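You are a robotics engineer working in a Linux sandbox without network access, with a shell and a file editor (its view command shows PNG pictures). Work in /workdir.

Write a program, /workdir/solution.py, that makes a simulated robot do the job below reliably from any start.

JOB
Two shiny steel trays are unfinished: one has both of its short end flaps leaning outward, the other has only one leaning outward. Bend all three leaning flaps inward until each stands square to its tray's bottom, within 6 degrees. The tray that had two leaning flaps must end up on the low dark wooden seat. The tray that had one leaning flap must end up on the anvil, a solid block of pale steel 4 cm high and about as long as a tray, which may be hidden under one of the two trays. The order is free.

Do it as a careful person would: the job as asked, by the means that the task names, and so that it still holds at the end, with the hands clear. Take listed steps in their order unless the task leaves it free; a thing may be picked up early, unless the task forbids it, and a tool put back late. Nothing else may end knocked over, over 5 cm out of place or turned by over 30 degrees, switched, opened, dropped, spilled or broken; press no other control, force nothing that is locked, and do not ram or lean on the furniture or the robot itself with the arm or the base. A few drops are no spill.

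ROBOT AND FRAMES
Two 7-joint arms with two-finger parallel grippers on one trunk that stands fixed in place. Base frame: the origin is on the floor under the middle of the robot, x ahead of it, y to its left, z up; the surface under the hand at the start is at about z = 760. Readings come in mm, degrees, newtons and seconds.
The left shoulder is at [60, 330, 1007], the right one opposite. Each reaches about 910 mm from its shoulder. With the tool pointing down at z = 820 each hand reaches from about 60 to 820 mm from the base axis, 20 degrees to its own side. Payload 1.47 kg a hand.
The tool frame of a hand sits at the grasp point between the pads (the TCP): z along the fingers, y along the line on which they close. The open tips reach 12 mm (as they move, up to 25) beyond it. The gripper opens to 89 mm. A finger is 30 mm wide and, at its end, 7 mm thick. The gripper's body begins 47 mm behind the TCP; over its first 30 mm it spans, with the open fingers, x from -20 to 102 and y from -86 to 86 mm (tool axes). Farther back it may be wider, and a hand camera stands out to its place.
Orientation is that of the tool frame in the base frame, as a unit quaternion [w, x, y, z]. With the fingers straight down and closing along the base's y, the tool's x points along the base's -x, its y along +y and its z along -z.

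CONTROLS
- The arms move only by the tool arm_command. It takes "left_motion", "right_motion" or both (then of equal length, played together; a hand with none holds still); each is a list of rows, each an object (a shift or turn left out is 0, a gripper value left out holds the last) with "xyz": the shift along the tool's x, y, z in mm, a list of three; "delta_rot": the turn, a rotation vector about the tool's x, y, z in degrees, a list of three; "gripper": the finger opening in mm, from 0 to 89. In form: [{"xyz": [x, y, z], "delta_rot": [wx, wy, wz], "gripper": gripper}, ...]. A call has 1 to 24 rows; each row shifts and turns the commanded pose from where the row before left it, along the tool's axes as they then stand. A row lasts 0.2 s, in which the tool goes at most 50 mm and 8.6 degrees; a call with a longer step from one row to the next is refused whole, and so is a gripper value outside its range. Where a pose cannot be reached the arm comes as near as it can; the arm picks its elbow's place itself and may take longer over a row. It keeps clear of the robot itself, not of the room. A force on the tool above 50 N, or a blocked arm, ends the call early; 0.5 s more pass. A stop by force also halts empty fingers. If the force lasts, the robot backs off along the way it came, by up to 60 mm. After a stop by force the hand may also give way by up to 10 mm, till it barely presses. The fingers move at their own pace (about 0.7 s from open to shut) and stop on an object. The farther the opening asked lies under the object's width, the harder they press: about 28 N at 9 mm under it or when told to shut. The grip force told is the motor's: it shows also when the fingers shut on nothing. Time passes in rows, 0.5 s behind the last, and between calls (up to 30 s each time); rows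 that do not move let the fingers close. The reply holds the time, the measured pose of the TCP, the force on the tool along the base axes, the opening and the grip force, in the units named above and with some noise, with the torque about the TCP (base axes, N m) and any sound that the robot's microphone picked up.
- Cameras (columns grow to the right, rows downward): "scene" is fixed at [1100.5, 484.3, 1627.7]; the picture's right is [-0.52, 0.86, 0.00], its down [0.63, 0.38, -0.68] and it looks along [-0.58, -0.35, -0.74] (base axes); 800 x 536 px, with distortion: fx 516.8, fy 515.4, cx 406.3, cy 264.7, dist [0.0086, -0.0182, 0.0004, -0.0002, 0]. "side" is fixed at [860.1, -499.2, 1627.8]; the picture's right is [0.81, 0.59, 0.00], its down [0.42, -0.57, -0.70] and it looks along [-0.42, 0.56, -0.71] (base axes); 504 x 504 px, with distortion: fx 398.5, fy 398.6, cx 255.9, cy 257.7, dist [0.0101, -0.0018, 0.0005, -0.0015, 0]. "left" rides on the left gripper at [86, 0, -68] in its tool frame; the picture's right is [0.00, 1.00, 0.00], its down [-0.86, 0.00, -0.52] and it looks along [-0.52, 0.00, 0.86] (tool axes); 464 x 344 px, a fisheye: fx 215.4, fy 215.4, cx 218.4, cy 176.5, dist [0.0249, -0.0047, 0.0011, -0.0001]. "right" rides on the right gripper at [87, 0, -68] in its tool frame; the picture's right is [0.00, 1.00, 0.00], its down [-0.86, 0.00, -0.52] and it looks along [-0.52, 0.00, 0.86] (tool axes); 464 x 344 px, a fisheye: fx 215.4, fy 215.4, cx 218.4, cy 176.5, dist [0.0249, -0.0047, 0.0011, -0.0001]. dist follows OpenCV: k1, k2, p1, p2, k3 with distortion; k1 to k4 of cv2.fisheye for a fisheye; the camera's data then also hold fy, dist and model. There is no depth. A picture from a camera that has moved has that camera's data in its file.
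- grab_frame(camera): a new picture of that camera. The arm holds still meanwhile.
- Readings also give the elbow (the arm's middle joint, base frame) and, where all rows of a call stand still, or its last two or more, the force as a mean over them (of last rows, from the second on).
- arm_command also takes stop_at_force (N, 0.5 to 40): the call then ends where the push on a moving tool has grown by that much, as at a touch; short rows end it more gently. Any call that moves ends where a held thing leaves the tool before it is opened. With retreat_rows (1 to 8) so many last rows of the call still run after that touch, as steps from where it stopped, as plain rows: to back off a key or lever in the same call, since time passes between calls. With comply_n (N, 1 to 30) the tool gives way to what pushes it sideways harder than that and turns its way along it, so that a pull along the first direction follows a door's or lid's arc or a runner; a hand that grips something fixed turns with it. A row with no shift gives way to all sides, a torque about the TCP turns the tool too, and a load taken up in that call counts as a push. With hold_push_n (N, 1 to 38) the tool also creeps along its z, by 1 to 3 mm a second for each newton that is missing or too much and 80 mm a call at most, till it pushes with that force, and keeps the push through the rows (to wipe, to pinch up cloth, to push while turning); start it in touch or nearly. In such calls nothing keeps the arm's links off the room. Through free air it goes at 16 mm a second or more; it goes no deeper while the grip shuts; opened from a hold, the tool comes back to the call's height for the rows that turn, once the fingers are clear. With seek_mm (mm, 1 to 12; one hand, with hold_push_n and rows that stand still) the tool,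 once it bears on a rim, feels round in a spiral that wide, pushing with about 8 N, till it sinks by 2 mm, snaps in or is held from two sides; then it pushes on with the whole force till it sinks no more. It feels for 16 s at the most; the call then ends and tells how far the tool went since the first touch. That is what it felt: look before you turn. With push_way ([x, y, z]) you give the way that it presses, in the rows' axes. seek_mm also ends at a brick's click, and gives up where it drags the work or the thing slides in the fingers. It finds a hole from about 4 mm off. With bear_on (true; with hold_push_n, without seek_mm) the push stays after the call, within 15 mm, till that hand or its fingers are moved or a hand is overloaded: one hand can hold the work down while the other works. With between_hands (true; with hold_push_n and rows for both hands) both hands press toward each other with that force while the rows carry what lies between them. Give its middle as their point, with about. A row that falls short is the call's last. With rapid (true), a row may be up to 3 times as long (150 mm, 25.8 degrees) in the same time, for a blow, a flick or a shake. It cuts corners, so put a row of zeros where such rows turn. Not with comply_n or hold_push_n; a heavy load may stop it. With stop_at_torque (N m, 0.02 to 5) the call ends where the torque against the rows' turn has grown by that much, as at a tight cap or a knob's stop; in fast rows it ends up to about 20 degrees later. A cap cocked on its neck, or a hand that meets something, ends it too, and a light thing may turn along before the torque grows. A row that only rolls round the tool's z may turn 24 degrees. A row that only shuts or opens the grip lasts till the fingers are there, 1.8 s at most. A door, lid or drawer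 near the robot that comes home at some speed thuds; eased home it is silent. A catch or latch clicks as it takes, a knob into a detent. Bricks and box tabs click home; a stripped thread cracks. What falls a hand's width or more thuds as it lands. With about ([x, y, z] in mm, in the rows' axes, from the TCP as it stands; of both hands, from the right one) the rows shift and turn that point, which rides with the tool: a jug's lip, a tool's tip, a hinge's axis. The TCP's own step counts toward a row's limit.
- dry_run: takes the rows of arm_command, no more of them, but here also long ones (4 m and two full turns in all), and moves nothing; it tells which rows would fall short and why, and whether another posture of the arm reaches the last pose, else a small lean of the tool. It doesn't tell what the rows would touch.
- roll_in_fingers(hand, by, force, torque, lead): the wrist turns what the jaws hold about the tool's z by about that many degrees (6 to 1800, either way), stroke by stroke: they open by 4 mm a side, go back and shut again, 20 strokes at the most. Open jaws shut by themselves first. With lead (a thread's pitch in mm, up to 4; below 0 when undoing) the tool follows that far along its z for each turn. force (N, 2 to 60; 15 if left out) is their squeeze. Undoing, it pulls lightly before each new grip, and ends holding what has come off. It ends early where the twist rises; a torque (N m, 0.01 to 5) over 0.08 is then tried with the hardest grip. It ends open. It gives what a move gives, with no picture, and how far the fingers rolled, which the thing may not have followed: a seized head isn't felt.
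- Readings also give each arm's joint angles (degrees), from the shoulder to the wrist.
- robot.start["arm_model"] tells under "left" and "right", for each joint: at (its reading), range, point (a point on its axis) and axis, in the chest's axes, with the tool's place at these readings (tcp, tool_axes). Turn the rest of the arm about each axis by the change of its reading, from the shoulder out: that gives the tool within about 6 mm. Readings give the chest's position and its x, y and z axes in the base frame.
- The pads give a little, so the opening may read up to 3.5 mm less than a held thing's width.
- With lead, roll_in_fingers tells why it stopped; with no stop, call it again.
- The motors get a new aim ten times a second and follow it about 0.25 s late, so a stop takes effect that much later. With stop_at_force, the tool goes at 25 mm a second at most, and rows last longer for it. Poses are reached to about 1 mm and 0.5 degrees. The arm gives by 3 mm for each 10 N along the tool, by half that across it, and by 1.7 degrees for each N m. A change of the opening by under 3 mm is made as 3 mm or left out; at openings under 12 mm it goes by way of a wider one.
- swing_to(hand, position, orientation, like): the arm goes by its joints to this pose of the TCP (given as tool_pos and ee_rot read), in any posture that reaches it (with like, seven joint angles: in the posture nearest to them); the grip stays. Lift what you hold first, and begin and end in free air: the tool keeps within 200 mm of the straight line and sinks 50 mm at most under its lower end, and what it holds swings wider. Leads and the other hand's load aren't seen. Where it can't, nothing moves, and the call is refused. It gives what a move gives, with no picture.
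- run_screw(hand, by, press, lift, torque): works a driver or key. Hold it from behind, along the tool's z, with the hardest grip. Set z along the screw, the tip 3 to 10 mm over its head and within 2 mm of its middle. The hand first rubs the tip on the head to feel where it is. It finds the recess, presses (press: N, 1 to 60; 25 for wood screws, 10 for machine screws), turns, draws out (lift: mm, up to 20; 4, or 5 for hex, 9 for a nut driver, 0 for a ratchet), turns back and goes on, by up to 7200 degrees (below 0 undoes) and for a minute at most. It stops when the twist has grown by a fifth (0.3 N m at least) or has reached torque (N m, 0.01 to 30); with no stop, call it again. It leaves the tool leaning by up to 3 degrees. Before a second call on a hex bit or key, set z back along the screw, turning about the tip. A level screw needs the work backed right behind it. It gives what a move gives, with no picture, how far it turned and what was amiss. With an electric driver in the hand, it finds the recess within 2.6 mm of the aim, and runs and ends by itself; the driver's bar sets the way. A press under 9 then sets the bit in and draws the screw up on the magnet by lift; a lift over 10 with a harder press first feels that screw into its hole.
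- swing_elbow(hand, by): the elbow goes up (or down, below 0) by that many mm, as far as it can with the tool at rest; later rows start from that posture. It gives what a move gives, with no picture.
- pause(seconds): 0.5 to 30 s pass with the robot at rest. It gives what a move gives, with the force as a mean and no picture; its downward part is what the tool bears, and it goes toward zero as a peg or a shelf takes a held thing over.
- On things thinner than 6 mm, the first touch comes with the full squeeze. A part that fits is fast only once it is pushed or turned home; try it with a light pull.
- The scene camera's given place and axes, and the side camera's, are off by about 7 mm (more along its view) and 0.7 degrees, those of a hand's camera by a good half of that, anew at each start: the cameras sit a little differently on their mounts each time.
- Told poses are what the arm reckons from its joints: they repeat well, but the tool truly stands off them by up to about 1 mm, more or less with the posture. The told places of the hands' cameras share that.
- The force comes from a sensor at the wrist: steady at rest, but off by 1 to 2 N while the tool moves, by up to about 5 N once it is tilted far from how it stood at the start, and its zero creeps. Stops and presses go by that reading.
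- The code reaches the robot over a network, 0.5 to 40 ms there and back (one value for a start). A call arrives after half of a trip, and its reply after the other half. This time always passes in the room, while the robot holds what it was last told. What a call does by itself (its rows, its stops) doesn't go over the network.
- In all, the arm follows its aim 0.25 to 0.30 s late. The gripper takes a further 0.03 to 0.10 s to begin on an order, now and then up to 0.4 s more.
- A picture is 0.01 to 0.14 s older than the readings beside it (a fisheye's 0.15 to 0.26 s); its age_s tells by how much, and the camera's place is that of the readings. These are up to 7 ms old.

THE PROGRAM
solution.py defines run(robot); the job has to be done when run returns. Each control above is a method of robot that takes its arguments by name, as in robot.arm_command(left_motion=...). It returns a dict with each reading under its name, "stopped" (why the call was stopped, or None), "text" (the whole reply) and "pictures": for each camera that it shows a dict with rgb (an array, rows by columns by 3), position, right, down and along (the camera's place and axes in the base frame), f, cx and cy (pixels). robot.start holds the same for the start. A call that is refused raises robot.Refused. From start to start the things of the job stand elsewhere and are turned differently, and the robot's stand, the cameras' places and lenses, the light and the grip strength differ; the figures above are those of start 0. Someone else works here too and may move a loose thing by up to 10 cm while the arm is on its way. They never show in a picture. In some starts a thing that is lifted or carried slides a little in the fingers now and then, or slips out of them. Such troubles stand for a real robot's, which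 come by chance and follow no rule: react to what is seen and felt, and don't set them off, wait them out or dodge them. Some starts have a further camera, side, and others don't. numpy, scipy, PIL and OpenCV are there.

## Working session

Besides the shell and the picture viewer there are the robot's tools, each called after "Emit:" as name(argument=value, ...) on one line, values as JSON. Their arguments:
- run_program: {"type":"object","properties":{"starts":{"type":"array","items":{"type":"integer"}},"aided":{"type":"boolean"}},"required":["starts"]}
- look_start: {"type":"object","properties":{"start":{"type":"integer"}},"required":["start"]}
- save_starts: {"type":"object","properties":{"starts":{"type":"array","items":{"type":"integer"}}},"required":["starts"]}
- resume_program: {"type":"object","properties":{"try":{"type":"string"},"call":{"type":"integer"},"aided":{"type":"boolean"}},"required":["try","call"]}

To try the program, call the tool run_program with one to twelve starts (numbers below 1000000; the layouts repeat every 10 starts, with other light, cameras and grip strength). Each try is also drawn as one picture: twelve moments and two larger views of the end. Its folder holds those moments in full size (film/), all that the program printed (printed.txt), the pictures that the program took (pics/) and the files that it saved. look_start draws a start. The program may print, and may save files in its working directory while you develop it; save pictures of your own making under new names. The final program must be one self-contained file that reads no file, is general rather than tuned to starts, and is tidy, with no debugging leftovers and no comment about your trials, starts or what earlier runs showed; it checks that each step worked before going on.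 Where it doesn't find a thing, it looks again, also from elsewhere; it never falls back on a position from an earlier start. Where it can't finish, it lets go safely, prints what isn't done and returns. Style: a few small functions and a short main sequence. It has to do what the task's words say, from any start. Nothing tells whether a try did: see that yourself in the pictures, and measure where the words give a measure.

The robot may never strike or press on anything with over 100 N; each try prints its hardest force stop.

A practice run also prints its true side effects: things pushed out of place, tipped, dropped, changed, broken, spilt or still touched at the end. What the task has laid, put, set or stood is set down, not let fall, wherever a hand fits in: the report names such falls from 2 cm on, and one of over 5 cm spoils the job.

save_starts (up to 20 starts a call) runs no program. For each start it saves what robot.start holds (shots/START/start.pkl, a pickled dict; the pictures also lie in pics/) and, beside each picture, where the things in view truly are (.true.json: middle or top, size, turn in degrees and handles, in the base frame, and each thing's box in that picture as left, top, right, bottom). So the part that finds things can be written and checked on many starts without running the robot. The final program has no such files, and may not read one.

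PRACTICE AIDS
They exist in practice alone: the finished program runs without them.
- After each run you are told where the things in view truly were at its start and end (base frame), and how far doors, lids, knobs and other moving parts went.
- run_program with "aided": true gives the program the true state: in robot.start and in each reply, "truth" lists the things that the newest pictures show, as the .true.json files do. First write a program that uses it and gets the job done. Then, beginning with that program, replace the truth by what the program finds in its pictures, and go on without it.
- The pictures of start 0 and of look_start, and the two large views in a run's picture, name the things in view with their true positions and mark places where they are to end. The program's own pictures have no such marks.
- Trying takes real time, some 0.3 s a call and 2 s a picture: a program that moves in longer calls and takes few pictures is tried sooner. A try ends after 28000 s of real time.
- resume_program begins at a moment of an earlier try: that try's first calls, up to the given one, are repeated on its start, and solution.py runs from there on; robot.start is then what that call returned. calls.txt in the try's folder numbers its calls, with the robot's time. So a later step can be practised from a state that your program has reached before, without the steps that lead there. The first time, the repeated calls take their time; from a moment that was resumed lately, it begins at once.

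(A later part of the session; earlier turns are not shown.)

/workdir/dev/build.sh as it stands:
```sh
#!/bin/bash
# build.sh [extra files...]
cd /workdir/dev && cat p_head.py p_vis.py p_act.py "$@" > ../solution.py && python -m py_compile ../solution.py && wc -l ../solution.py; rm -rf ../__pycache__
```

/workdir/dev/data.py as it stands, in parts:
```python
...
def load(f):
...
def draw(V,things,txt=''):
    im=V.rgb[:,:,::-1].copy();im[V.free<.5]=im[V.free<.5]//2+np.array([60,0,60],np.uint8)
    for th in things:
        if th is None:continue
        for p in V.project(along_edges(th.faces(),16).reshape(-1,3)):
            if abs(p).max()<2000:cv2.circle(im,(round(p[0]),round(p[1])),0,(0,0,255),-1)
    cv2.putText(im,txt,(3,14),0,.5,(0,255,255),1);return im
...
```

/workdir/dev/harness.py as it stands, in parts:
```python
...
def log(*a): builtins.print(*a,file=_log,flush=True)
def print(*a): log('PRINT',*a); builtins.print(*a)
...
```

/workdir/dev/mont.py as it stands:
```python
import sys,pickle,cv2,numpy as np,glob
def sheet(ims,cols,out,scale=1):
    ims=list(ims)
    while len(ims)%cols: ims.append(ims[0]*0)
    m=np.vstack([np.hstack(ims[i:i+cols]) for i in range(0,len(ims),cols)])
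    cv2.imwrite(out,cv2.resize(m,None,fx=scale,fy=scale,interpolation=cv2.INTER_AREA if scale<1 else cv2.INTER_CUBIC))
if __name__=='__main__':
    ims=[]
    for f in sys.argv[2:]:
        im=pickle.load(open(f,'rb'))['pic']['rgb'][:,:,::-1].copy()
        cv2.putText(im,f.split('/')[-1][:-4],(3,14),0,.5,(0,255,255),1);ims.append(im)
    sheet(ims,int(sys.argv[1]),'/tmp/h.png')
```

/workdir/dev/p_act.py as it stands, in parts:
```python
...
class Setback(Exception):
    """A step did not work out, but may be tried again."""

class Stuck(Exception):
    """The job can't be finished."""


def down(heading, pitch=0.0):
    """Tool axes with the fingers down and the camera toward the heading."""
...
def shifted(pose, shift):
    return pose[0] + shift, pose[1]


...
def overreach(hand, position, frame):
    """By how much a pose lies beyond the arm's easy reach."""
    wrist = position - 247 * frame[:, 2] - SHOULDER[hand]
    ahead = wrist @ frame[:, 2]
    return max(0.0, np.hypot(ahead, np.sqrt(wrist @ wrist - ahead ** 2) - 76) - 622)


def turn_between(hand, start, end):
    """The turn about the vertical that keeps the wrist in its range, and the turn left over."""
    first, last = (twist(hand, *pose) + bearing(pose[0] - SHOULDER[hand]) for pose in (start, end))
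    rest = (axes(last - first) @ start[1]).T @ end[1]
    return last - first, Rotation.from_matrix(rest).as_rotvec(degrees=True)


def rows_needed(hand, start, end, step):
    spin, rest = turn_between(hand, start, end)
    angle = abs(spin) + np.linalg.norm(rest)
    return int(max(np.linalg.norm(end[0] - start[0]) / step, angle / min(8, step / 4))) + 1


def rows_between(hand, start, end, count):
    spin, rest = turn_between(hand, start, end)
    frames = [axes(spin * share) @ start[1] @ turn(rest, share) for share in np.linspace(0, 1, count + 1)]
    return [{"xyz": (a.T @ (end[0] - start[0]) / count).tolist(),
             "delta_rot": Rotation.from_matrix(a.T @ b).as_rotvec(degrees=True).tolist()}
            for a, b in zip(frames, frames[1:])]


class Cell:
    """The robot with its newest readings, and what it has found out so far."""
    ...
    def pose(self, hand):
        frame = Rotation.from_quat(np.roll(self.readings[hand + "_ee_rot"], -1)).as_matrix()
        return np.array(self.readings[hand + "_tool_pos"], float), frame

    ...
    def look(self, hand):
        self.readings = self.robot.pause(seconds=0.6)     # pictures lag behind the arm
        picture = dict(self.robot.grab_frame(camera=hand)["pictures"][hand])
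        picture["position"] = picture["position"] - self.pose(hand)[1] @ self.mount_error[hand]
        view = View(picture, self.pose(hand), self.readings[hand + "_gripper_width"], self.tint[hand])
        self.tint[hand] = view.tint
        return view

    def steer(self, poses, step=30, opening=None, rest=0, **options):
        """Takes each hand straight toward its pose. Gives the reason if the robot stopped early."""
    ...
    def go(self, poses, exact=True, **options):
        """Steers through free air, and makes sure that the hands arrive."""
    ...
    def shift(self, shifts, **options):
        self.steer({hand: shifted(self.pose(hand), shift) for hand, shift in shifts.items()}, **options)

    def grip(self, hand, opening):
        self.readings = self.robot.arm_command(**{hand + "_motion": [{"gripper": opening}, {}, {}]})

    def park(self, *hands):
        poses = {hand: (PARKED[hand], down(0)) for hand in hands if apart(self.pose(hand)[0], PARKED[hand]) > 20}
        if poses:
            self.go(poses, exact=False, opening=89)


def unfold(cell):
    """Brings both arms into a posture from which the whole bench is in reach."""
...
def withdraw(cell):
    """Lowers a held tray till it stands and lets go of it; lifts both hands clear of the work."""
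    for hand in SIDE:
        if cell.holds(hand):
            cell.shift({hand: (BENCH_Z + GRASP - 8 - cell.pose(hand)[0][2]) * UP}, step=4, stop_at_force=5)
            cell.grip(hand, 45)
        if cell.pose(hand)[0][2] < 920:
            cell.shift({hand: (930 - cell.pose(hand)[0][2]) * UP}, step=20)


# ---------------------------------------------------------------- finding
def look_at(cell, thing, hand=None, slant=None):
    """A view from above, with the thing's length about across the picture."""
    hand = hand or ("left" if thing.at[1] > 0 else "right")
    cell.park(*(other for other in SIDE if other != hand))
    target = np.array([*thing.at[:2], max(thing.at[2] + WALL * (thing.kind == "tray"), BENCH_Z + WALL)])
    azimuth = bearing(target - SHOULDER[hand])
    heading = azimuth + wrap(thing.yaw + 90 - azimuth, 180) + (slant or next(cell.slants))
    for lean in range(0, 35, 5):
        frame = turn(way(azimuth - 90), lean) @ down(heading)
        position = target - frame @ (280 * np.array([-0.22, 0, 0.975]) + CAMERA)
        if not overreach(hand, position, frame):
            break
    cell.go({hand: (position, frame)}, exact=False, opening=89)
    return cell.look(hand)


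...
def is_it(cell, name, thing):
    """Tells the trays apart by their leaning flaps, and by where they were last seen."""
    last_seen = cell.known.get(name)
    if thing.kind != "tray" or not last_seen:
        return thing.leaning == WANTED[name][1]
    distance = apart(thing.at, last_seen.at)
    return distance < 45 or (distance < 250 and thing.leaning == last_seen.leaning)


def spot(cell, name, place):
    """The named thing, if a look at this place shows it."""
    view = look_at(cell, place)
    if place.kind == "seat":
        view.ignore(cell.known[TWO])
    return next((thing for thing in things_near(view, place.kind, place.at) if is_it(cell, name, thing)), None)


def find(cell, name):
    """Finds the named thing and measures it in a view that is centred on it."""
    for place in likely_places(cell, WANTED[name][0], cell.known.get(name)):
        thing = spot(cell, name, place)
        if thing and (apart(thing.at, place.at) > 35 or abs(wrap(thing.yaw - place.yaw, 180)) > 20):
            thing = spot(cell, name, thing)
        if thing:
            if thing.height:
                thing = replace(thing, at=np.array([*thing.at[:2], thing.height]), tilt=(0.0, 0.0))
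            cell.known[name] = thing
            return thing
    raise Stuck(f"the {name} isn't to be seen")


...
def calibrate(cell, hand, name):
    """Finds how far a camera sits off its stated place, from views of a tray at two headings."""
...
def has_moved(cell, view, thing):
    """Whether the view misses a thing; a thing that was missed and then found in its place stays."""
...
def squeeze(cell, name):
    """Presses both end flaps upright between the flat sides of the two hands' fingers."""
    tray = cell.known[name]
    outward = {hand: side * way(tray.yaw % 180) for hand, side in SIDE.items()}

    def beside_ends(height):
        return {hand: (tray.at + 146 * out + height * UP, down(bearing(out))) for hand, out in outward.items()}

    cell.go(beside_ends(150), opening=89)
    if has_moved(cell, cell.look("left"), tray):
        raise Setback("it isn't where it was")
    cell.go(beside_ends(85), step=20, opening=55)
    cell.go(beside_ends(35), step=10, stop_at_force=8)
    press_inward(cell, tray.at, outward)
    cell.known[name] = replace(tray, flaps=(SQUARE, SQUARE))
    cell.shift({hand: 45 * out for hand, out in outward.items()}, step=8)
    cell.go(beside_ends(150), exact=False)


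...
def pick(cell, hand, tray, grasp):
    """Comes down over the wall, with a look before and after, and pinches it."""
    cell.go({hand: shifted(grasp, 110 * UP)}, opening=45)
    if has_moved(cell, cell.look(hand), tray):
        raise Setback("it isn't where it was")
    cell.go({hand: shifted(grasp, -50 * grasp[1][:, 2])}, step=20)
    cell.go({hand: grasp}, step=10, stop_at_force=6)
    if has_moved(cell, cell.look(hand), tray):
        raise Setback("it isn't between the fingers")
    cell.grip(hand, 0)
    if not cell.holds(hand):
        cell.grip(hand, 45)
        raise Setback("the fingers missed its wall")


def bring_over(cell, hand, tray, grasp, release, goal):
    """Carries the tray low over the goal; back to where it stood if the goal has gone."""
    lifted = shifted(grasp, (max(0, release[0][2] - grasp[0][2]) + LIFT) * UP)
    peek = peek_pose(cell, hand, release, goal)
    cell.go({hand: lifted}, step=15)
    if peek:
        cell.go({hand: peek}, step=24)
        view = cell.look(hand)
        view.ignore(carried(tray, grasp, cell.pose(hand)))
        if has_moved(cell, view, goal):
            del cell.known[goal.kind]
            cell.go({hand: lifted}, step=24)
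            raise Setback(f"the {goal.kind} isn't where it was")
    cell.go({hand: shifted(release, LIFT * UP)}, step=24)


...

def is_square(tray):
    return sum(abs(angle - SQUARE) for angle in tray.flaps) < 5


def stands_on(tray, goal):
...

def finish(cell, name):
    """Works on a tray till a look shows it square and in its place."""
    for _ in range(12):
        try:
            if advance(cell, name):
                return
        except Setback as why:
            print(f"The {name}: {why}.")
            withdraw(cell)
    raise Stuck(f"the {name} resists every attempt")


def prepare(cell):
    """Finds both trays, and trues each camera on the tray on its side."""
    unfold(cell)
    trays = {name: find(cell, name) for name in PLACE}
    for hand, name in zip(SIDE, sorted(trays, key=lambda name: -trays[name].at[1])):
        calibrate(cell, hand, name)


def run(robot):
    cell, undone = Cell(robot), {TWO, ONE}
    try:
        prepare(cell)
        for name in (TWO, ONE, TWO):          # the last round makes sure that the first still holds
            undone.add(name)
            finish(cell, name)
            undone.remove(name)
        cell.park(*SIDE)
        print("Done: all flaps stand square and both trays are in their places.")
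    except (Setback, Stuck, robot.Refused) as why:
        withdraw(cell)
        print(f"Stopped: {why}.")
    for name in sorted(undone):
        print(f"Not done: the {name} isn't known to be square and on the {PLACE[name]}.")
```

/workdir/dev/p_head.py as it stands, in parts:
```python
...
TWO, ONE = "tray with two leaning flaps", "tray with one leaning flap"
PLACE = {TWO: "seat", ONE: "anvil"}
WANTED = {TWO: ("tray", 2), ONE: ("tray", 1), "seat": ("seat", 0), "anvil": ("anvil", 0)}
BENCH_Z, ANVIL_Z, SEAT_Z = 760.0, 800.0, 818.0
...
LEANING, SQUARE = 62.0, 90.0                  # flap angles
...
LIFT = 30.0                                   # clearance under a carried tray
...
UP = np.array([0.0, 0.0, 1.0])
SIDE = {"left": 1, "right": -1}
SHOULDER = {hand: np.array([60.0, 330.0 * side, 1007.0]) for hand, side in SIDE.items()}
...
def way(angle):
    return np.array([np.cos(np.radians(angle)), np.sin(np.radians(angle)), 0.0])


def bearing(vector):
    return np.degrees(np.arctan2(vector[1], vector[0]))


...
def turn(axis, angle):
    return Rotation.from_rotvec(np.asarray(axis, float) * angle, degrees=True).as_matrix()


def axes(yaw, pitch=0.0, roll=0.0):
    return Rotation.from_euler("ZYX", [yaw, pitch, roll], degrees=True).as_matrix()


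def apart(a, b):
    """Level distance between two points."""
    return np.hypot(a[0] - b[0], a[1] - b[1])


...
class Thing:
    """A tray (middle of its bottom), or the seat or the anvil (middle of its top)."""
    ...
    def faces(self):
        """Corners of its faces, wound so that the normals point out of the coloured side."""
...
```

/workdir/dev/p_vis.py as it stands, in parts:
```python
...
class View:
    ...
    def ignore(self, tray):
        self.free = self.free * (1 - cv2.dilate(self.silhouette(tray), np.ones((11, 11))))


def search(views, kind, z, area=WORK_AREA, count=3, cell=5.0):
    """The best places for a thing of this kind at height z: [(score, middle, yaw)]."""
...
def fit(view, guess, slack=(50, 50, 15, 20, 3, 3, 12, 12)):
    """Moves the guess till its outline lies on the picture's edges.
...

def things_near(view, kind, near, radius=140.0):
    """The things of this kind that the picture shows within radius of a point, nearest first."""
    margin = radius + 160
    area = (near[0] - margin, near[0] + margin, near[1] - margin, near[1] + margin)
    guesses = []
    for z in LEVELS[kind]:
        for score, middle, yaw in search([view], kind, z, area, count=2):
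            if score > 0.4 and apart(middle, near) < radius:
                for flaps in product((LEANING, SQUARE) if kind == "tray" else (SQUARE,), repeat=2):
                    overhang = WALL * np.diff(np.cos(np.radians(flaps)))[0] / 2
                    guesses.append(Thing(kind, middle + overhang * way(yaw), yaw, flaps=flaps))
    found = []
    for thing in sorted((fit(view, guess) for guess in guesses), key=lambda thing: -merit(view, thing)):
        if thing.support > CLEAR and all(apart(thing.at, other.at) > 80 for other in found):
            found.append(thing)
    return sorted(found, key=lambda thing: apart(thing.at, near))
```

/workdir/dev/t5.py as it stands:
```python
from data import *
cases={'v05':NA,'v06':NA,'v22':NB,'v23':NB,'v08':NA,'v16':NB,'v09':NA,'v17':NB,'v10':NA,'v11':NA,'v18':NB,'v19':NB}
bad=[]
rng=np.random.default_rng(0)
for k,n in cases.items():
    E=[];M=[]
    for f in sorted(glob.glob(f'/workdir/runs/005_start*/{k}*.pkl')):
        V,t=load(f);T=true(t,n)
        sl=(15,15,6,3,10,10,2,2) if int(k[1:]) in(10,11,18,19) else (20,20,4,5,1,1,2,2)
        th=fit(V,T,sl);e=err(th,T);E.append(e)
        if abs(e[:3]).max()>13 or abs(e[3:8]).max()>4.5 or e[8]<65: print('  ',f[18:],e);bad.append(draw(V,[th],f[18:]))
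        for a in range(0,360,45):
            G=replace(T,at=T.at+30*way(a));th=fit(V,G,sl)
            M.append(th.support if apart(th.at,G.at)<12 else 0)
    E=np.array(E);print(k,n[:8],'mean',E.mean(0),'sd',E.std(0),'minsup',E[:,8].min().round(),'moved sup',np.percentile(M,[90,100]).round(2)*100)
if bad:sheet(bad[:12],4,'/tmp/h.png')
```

```bash
cd /workdir/dev; cat > t7.py <<'E'
from data import *
ims=[]
for f in ['v17_spot_seat','v22_spot_tray','v23_spot_seat','v24_spot_seat']:
    p=f'/workdir/runs/009_start34/{f}.pkl'
    V,t=load(p);kn=[Thing(**k) for k in pickle.load(open(p,'rb'))['known']]
    A=kn[0];S=[k for k in kn if k.kind=='seat']
    ims.append(draw(V,[],f))
    if S and 'seat' in f:
        V.ignore(A);print(search([V],'seat',818.,(600,1000,0,400),2)); s=fit(V,S[0]);print(s)
        ims.append(draw(V,[s],f))
    else: ims.append(draw(V,[],f))
    ims.append(cv2.cvtColor((V.like['seat']*255).astype(np.uint8),cv2.COLOR_GRAY2BGR))
sheet(ims,3,'/tmp/h.png')
E
python t7.py
```

```text
[(0.3956943154335022, array([780., 165., 818.]), 160.0), (0.16210666298866272, array([890., 340., 818.]), 145.0)]
Thing(kind='seat', at=array([781.8, 166.9, 818. ]), yaw=np.float64(161.05419402146978), tilt=(np.float64(-1.0613104789575976e-06), np.float64(-1.3772105850971558e-06)), flaps=(np.float64(90.00000000304543), np.float64(90.00000000036201)), support=0.9615684778700763)
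[(0.39605340361595154, array([780., 165., 818.]), 160.0), (0.15972092747688293, array([835., 360., 818.]), 165.0)]
Thing(kind='seat', at=array([781.6, 167.7, 818.1]), yaw=np.float64(161.47192429059106), tilt=(np.float64(-2.337734723552696e-06), np.float64(-1.948502630308954e-06)), flaps=(np.float64(90.00000000618635), np.float64(90.00000000036201)), support=0.9670284172067186)
```

View /tmp/h.png

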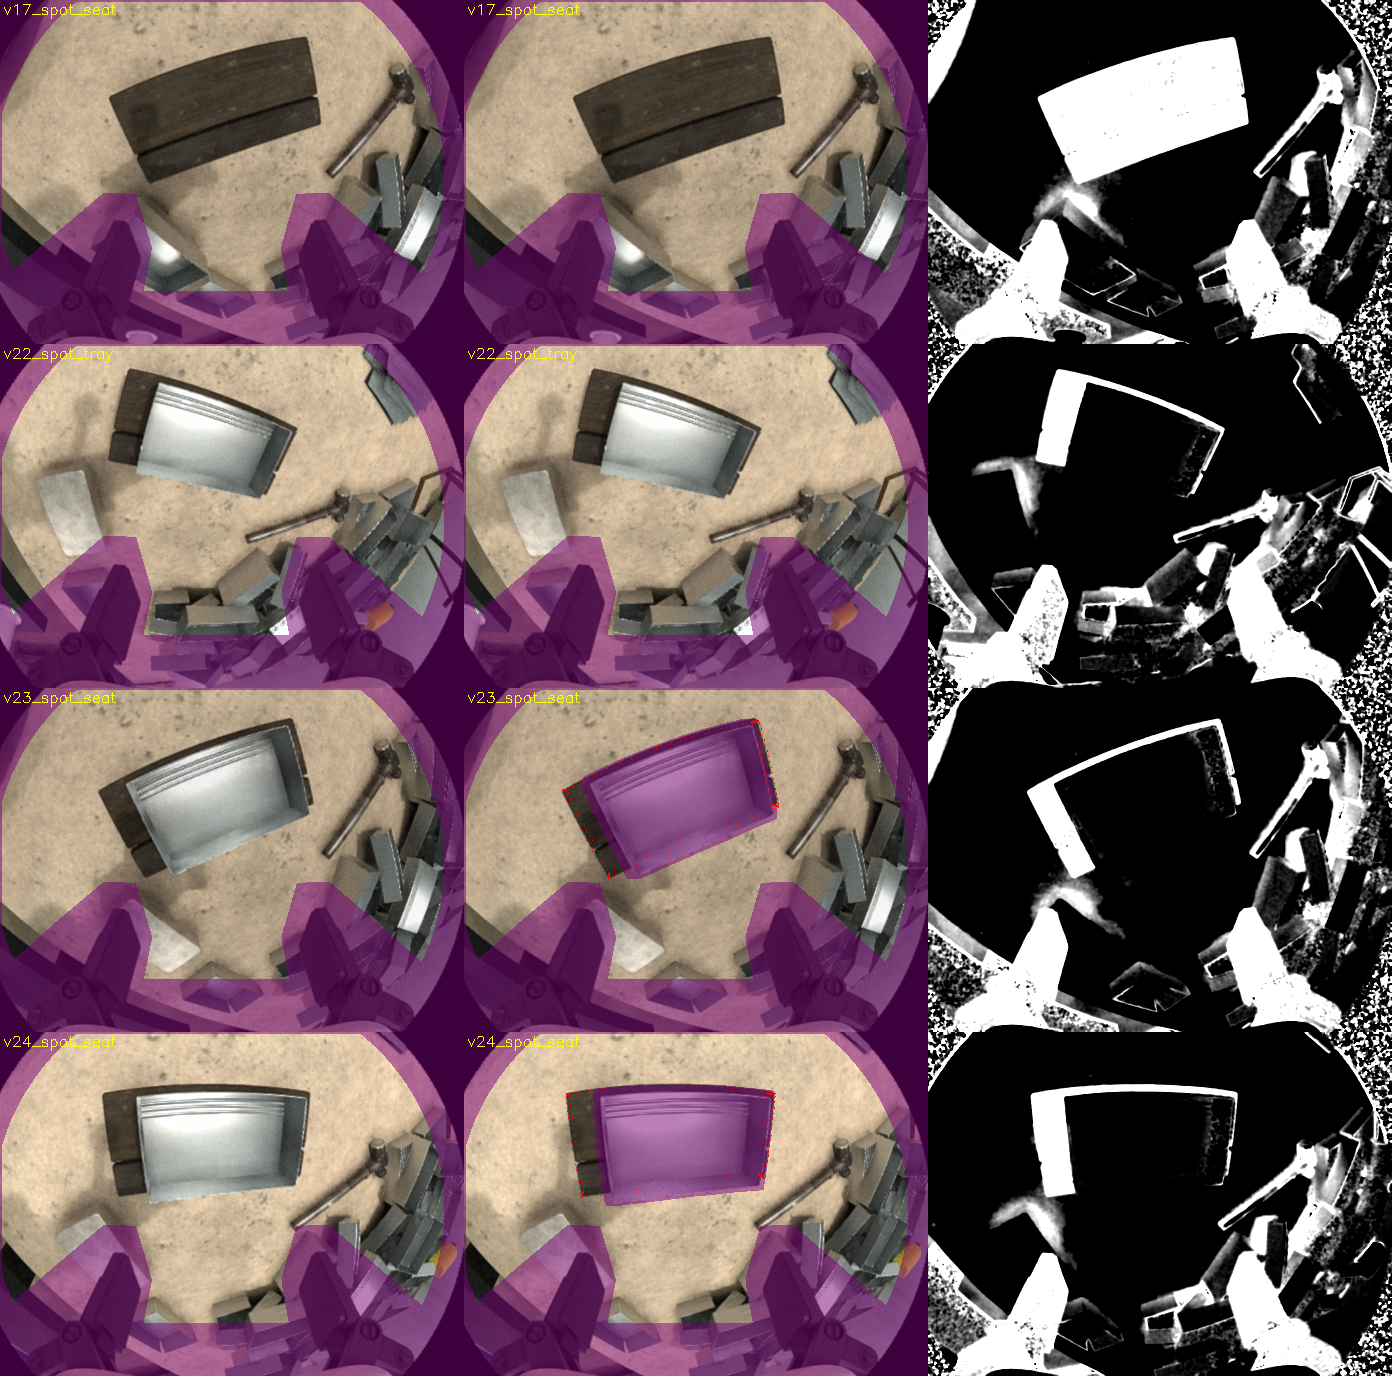

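```bash
cd /workdir; cut -c1-330 runs/009_start38/log.txt | sed -n 18,75p; cat dev/kin.py | head -60
```

```text
   near ['tray [489.7  99.8 800.3] yaw 89.7 tilt [-0.2  0.6] flaps [63.8 61.8] sup 0.91']
look 13 squeeze left t=78.2 [] []
   confirm tray [ 0.2 -1.2  0.6] -0.2 0.99 
      steer {'step': 4, 'rest': 3} miss 0.6 l [491.0, 229.0, 835.4] F [-0.2, 0.2, 0.0] w 54.7 r [489.4, -29.5, 835.1] F [-0.2, -0.4, 0.1] w 54.7  []
      steer {'step': 4, 'rest': 3} miss 15.2 l [492.3, 225.3, 836.6] F [-0.3, 24.9, 4.5] w 55.2 r [493.4, -26.6, 834.1] F [-3.1, -27.7, 7.6] w 55.9  []
      steer {'step': 4, 'rest': 3} miss 2.8 l [493.4, 217.5, 838.9] F [-1.2, 23.4, 8.4] w 55.7 r [495.0, -17.4, 834.8] F [-0.8, -22.6, 7.4] w 54.7  []
      steer {'step': 4, 'rest': 3} miss 2.8 l [492.7, 208.4, 837.1] F [0.0, 20.2, 5.3] w 54.1 r [495.2, -9.5, 836.1] F [-0.9, -21.7, 8.1] w 55.2  []
      steer {'step': 4, 'rest': 3} miss 2.2 l [492.8, 206.6, 837.0] F [-0.1, 23.6, 6.0] w 54.1 r [495.2, -5.4, 836.3] F [-0.5, -21.9, 8.4] w 55.2  []
      steer {'step': 4, 'rest': 3} miss 2.0 l [492.8, 206.4, 837.0] F [0.4, 25.6, 6.0] w 54.1 r [495.2, -5.1, 836.3] F [-0.9, -23.6, 9.2] w 55.2  []
      steer {'step': 4, 'rest': 3} miss 1.7 l [492.8, 206.1, 837.0] F [-0.5, 28.9, 6.7] w 54.5 r [495.2, -5.1, 836.3] F [-0.9, -23.7, 9.2] w 55.2  []
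      steer {'step': 8} miss 17.4 l [491.7, 233.9, 835.0] F [0.1, 0.1, 0.0] w 54.7 r [490.1, -37.3, 834.8] F [0.0, -0.3, 0.1] w 54.7  []
look 14 spot_tray left t=104.4 [] []
   near ['tray [490.6  97.5 799.6] yaw 89.1 tilt [-0.1  0.7] flaps [90.6 88.6] sup 0.94']
look 15 likely_places left t=111.6 [] []
look 16 likely_places right t=112.7 [] []
look 17 spot_seat left t=120.7 [] []
   near ['seat [819.3 301.1 815. ] yaw 85.2 tilt [-0.  0.] flaps [90. 90.] sup 0.98']
look 18 plan_carry left t=125.1 [] []
   plan left [435.6  98.3 830. ] -59 [764.5 305.7 848. ] -93 pitch 0.0 over 18 peek False
look 19 pick left t=129.4 [] []
   confirm tray [-0.2 -1.4  2.7] -0.1 0.98 
look 20 pick left t=134.3 [] []
   confirm tray [0.7 0.1 3.8] -0.5 0.97 
      grip left 0 0.7 23.6 [-0.1, -0.3, 0.1]
      steer {'step': 4, 'stop_at_force': 5} miss 66.5 l [765.7, 305.6, 848.5] F [-0.2, 0.1, -0.2] w 0.7 STOP []
      grip left 45 44.9 0.1 [-0.1, 0.1, -0.2]
      steer {'opening': 89} miss 130.3 l [763.7, 306.2, 928.9] F [0.0, 0.1, 0.1] w 88.8  ['left hand out of reach, approached as far as the arm can: row 1 (row 1: the arm is stretched; short by 8.0 mm and 7.0 degrees)']
look 21 spot_tray left t=149.8 [] []
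   near ['tray [819.7 303.3 821.6] yaw 84.6 tilt [0.3 0.2] flaps [93.1 85.1] sup 0.90', 'tray [827.6 389.  761.1] yaw 84.3 tilt [1.1 0.3] flaps [93.5 65.9] sup 0.73']
look 22 spot_anvil left t=154.8 [] []
   near ['anvil [490.6  98.8 798.2] yaw 89.6 tilt [-0. -0.] flaps [90. 90.] sup 0.95']
look 23 plan_carry left t=159.0 [] []
   plan left [764.9 308.4 848. ] -94 [435.6  99.1 830. ] -59 pitch 0.0 over 0 peek True
      steer {'opening': 45} miss 39.1 l [755.5, 308.6, 995.9] F [0.0, -0.3, 0.6] w 44.9  ['left hand out of reach, approached as far as the arm can: row 9 (row 9: the arm is stretched; short by 4.0 mm and 3.0 degrees)']
      steer {'opening': 45} miss 32.3 l [755.1, 308.1, 988.8] F [0.1, -0.5, 0.6] w 44.9  ['left hand out of reach, approached as far as the arm can: row 2 (row 2: the arm is stretched; short by 7.0 mm and 6.0 degrees)']
PRINT The tray with two leaning flaps: a hand can't get to its place.
look 24 spot_tray left t=167.3 [] []
   near ['tray [820.5 301.3 821.1] yaw 84.8 tilt [-0.5 -0.4] flaps [87.8 87.1] sup 1.00']
look 25 spot_anvil left t=171.9 [] []
   near ['anvil [490.7  98.8 798.2] yaw 89.5 tilt [-0. -0.] flaps [90. 90.] sup 0.95']
look 26 plan_carry left t=176.8 [] []
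   plan left [765.7 306.3 848. ] -93 [435.7  99.2 830. ] -59 pitch 0.0 over 0 peek True
      steer {'opening': 45} miss 37.0 l [756.6, 305.3, 993.9] F [0.1, -0.3, 0.4] w 45.3  ['left hand out of reach, approached as far as the arm can: row 10 (row 10: the arm is stretched; short by 4.0 mm and 3.0 degrees)']
      steer {'opening': 45} miss 34.2 l [755.6, 305.2, 990.7] F [-0.1, -0.3, 0.4] w 45.3  ['left hand out of reach, approached as far as the arm can: row 1 (row 1: the arm is stretched; short by 3.0 mm and 3.0 degrees)']
PRINT The tray with two leaning flaps: a hand can't get to its place.
look 27 spot_tray left t=184.7 [] []
   near ['tray [820.5 301.5 820.6] yaw 84.8 tilt [-0.6 -0.5] flaps [87.6 86.8] sup 1.00']
      steer {'opening': 89} miss 2.8 l [468.9, 109.4, 1010.4] F [-0.2, -0.2, 0.1] w 88.8  []
look 28 spot_anvil left t=189.9 [] []
   near ['anvil [490.6  98.7 798.3] yaw 89.6 tilt [-0. -0.] flaps [90. 90.] sup 0.95']
look 29 plan_carry left t=194.8 [] []
   plan left [765.7 306.5 848. ] -93 [435.6  99.1 830. ] -59 pitch 0.0 over 0 peek True
      steer {'opening': 45} miss 36.3 l [754.8, 306.3, 992.6] F [0.1, -0.2, 0.2] w 44.9  ['left hand out of reach, approached as far as the arm can: row 10 (row 10: the arm is stretched; short by 7.0 mm and 7.0 degrees)']
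      steer {'opening': 45} miss 30.2 l [755.1, 306.1, 986.3] F [-0.1, -0.2, 0.7] w 44.9  ['left hand out of reach, approached as far as the arm can: row 2 (row 2: the arm is stretched; short by 6.0 mm and 5.0 degrees)']
PRINT The tray with two leaning flaps: a hand can't get to its place.
look 30 spot_tray left t=203.3 [] []
   near ['tray [820.4 301.6 822.6] yaw 84.8 tilt [-0.3 -0.4] flaps [88.8 88. ] sup 1.00']
look 31 spot_seat left t=206.8 [] []
import numpy as np
from scipy.spatial.transform import Rotation as Rot
class Kin:
    def __init__(s,start,h):
        m=start['arm_model'][h]; s.at=np.array(m['at']);s.rng=np.array(m['range'])
        C=np.array(start['chest axes']).T;c=np.array(start['chest position'])
        s.pt=np.array(m['point'])@C.T+c;s.ax=np.array(m['axis'])@C.T;s.ax/=np.linalg.norm(s.ax,axis=1)[:,None]
        s.tcp=C@np.array(m['tcp'])+c;s.R=C@np.array(m['tool_axes']).T
    def fk(s,q):
        R=np.eye(3);t=np.zeros(3);P=[];A=[]
        Rs=Rot.from_rotvec(s.ax*np.radians(q-s.at)[:,None]).as_matrix()
        for i in range(7):
            P.append(R@s.pt[i]+t);A.append(R@s.ax[i])
            t=t+R@(s.pt[i]-Rs[i]@s.pt[i]);R=R@Rs[i]
        return R@s.tcp+t,R@s.R,np.array(P),np.array(A)
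    def ik(s,p,R,q,n=60):
        q=np.array(q,float)
        for it in range(n):
            pp,RR,P,A=s.fk(q)
            e=np.r_[p-pp,300*Rot.from_matrix(R@RR.T).as_rotvec()]
            if np.linalg.norm(e)<.2:break
            J=np.vstack([np.cross(A,pp-P).T,300*A.T])
            dq=np.degrees(J.T@np.linalg.solve(J@J.T+100*np.eye(6),e))
            q=np.clip(q+dq*min(1,15/np.abs(dq).max()),s.rng[:,0],s.rng[:,1])
        return q,np.linalg.norm(e)
```

```bash
cd /workdir/dev; cp p_act.py /tmp/p_act.bak; cp p_vis.py /tmp/p_vis.bak; python - <<'E'
import re
def sub(path, old, new):
    s=open(path).read(); assert s.count(old)==1,(old,s.count(old)); open(path,'w').write(s.replace(old,new))

sub('p_vis.py','''def things_near(view, kind, near, radius=140.0):
    """The things of this kind that the picture shows within radius of a point, nearest first."""
    margin = radius + 160
    area = (near[0] - margin, near[0] + margin, near[1] - margin, near[1] + margin)
    guesses = []
''','''def things_near(view, expected, radius=140.0):
    """The things like the expected one that the picture shows within radius of it, nearest first."""
    kind, near, margin = expected.kind, expected.at, radius + 160
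    area = (near[0] - margin, near[0] + margin, near[1] - margin, near[1] + margin)
    guesses = [expected]
''')
sub('p_vis.py','if score > 0.4 and apart','if score > 0.33 and apart')

sub('p_act.py','''def turn_between(hand, start, end):''','''def within_reach(hand, pose):
    """The pose, drawn back toward the shoulder if it lies beyond the arm's easy reach."""
    return shifted(pose, 1.5 * overreach(hand, *pose) * way(bearing(SHOULDER[hand] - pose[0])))


def turn_between(hand, start, end):''')
sub('p_act.py','''            cell.shift({hand: (930 - cell.pose(hand)[0][2]) * UP}, step=20)
''','''            cell.shift({hand: (930 - cell.pose(hand)[0][2]) * UP}, step=20)
            cell.steer({hand: within_reach(hand, cell.pose(hand))})
''')
sub('p_act.py','''    cell.go({hand: (position, frame)}, exact=False, opening=89)''','''    cell.go({hand: within_reach(hand, (position, frame))}, exact=False, opening=89)''')
sub('p_act.py','''    last_seen = cell.known.get(name)
    if thing.kind != "tray" or not last_seen:
        return thing.leaning == WANTED[name][1]
    distance = apart(thing.at, last_seen.at)
    return distance < 45 or (distance < 250 and thing.leaning == last_seen.leaning)
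''','''    last_seen, untouched = cell.known.get(name), thing.leaning == WANTED[name][1]
    if thing.kind != "tray" or not last_seen:
        return untouched
    distance = apart(thing.at, last_seen.at)
    return distance < 45 or (distance < 220 and (untouched or thing.leaning == last_seen.leaning))
''')
sub('p_act.py','things_near(view, place.kind, place.at)','things_near(view, place)')
sub('p_act.py','''    cell.go({hand: shifted(grasp, 110 * UP)}, opening=45)''','''    cell.go({hand: within_reach(hand, shifted(grasp, 110 * UP))}, opening=45)''')
sub('p_act.py','''    lifted = shifted(grasp, (max(0, release[0][2] - grasp[0][2]) + LIFT) * UP)''','''    lifted = shifted(grasp, (max(0, goal.at[2] - tray.faces()[..., 2].min()) + LIFT) * UP)''')
sub('p_act.py','''def is_square(tray):
    return sum(abs(angle - SQUARE) for angle in tray.flaps) < 5
''','''def is_square(tray):
    """Judged strictly before the tray goes to the seat, against whose dark wood its outline blurs."""
    return sum(abs(angle - SQUARE) for angle in tray.flaps) < (14 if tray.height == SEAT_Z else 5)
''')
E
grep -n "things_near" t5.py t6.py; cat t6.py; cat x_push.py x_empty.py
```

```text
t6.py:9:        th=things_near(V,'tray',T.at)[0];e=err(th,T);E.append(e);print(f[18:],T.at[2],e,np.abs(np.array(th.flaps)-90).sum().round(1))
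from data import *
E=[]
for f in sorted(glob.glob('/workdir/runs/007_start*/v*_find.pkl')):
    if 'start28' in f and int(f.split('/v')[1].split('_')[0])>20:continue
    V,t=load(f);tp=V.position+280*(np.array([.0,0,0])+V.frame[2]*.95+V.frame[1]*-.32)
    for n in(NA,NB):
        T=true(t,n)
        if T is None or apart(T.at,tp)>50 or T.leaning:continue
        th=things_near(V,'tray',T.at)[0];e=err(th,T);E.append(e);print(f[18:],T.at[2],e,np.abs(np.array(th.flaps)-90).sum().round(1))
print(np.mean(E,0),np.std(E,0))
for f in sorted(glob.glob('/workdir/runs/005_start*/v11*.pkl')):
    V,t=load(f);T=true(t,NS);V.ignore(true(t,NA));M=[]
    th=fit(V,T,(20,20,4,5,1,1,2,2))
    for a in range(0,360,45):
        G=replace(T,at=T.at+40*way(a));g=fit(V,G,(20,20,4,5,1,1,2,2));M.append(g.support if apart(g.at,G.at)<14 and abs(g.yaw-G.yaw)<6 else 0)
    print(f[18:],err(th,T)[[0,1,3,8]],np.array(M)*100)
def run(robot):
    c=Cell(robot);unfold(c)
    t=_things(robot.grab_frame(camera='scene').get('truth'))
    S=[a for a in t if 'seat' in a['name']][0];A=[a for a in t if a['name']=='anvil block'][0]
    log([a for a in t if 'seat' in a['name'] or 'anvil' in a['name']])
    for name,p,u,z,d in (('seat',np.array(S['centre']),way(S['yaw']+90),815,66),('anvil',np.array(A['top']),way(0),800,48)):
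        if u[0]<0:u=-u
        if name=='anvil':
            R=turn(way(-90),35)@down(180-90);q=np.array([*(p-u*(d+45))[:2],790])
        else:
            R=down(bearing(u)-90);q=np.array([*(p-u*(d+35))[:2],z])
        c.go({'left':(q+150*UP,R)},opening=0);c.go({'left':(q,R)},step=10,stop_at_force=8)
        for i in range(3):
            r=c.shift({'left':u*18},step=3,rest=3);log(name,c.pose('left')[0],c.readings['left_force'],r)
            if np.linalg.norm(c.readings['left_force'])>25:break
        c.shift({'left':-u*50},step=10);c.shift({'left':UP*200})
        t=_things(robot.grab_frame(camera='scene').get('truth'))
        log([(a['name'],a.get('centre'),a['yaw']) for a in t if 'seat' in a['name'] or 'anvil' in a['name'] or 'closed' in a['name']])
_run=run
def run(robot):
    _run(robot)
    c=Cell(robot)
    for h in SIDE:
        for i in range(2):c.grip(h,0);c.grip(h,30)
```

```bash
cd /workdir/dev; python - <<'E'
def sub(path, old, new):
    s=open(path).read(); assert s.count(old)==1,(old,s.count(old)); open(path,'w').write(s.replace(old,new))
s=open('p_act.py').read()
i=s.index('def finish(cell, name):')
s=s[:i]+'''def prepare(cell):
    """Finds both trays, and trues each camera on the tray on its side."""
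    unfold(cell)
    trays = {name: find(cell, name) for name in PLACE}
    for hand, name in zip(SIDE, sorted(trays, key=lambda name: -trays[name].at[1])):
        calibrate(cell, hand, name)
    return True


def stand_clear(cell):
    cell.park(*SIDE)
    return True


def persist(cell, step, *args):
    """Repeats a step till it needs nothing more. False if that never comes."""
    setbacks = 0
    for _ in range(14):
        try:
            if step(cell, *args):
                return True
        except (Setback, cell.robot.Refused) as why:
            print(f"Setback: {why}.")
            withdraw(cell)
            setbacks += 1
            if setbacks > 5:
                break
    return False


def run(robot):
    cell, done = Cell(robot), dict.fromkeys(PLACE, False)
    if persist(cell, prepare):
        for name in (TWO, ONE, TWO):          # the last round makes sure that the first still holds
            done[name] = persist(cell, advance, name)
            if cell.known[TWO].height == ANVIL_Z:
                break
    persist(cell, stand_clear)
    for name, place in PLACE.items():
        if done[name]:
            print(f"Done: the {name} is square and stands on the {place}.")
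        else:
            print(f"Not done: the {name} isn't known to be square and on the {place}.")
'''
open('p_act.py','w').write(s)
sub('p_act.py','''class Stuck(Exception):
    """The job can't be finished."""


''','')
sub('p_act.py','raise Stuck(f"the {name} isn\'t to be seen")','raise Setback(f"the {name} isn\'t to be seen")')
sub('p_act.py','''    if has_moved(cell, cell.look("left"), tray):
        raise Setback("it isn't where it was")''','''    if has_moved(cell, cell.look("left"), tray):
        raise Setback("the tray isn't where it was")''')
sub('p_act.py','''raise Setback("it isn't where it was")''','''raise Setback("the tray isn't where it was")''')
sub('p_act.py','''raise Setback("it isn't between the fingers")''','''raise Setback("the tray's wall isn't between the fingers")''')
sub('p_act.py','''raise Setback("the fingers missed its wall")''','''raise Setback("the fingers missed the tray's wall")''')
E
cat > x_drop.py <<'E'


# ---- dev only: lets a tray go in mid-air once, to practise the recovery
_bring=bring_over;_dropped=set()
def bring_over(cell,hand,tray,grasp,release,goal):
    if goal.kind not in _dropped:
        _dropped.add(goal.kind)
        rng=np.random.default_rng(int(abs(cell.robot.start['left_tool_pos'][0])*10+cell.readings['time_s']*10))
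        lifted=shifted(grasp,(max(0,goal.at[2]-tray.faces()[...,2].min())+LIFT)*UP)
        end=shifted(release,LIFT*UP)
        share=rng.choice([rng.uniform(.15,.35),rng.uniform(.65,.85)]) if goal.kind=='seat' else rng.uniform(.6,.85)
        cell.go({hand:lifted},step=15)
        n=rows_needed(hand,cell.pose(hand),end,24);rows=rows_between(hand,cell.pose(hand),end,n)
        rows=[dict(r,xyz=[v*share for v in r['xyz']],delta_rot=[v*share for v in r['delta_rot']]) for r in rows]
        spin,rest=turn_between(hand,lifted,end)
        mid=(lifted[0]+share*(end[0]-lifted[0]),axes(spin*share)@lifted[1]@turn(rest,share))
        cell.go({hand:mid},step=24);log('DROP at share',share,cell.pose(hand)[0])
        cell.grip(hand,12);cell.grip(hand,0)
        raise Setback('dev drop')
    return _bring(cell,hand,tray,grasp,release,goal)
E
./build.sh harness.py x_drop.py
```

```text
822 ../solution.py
```

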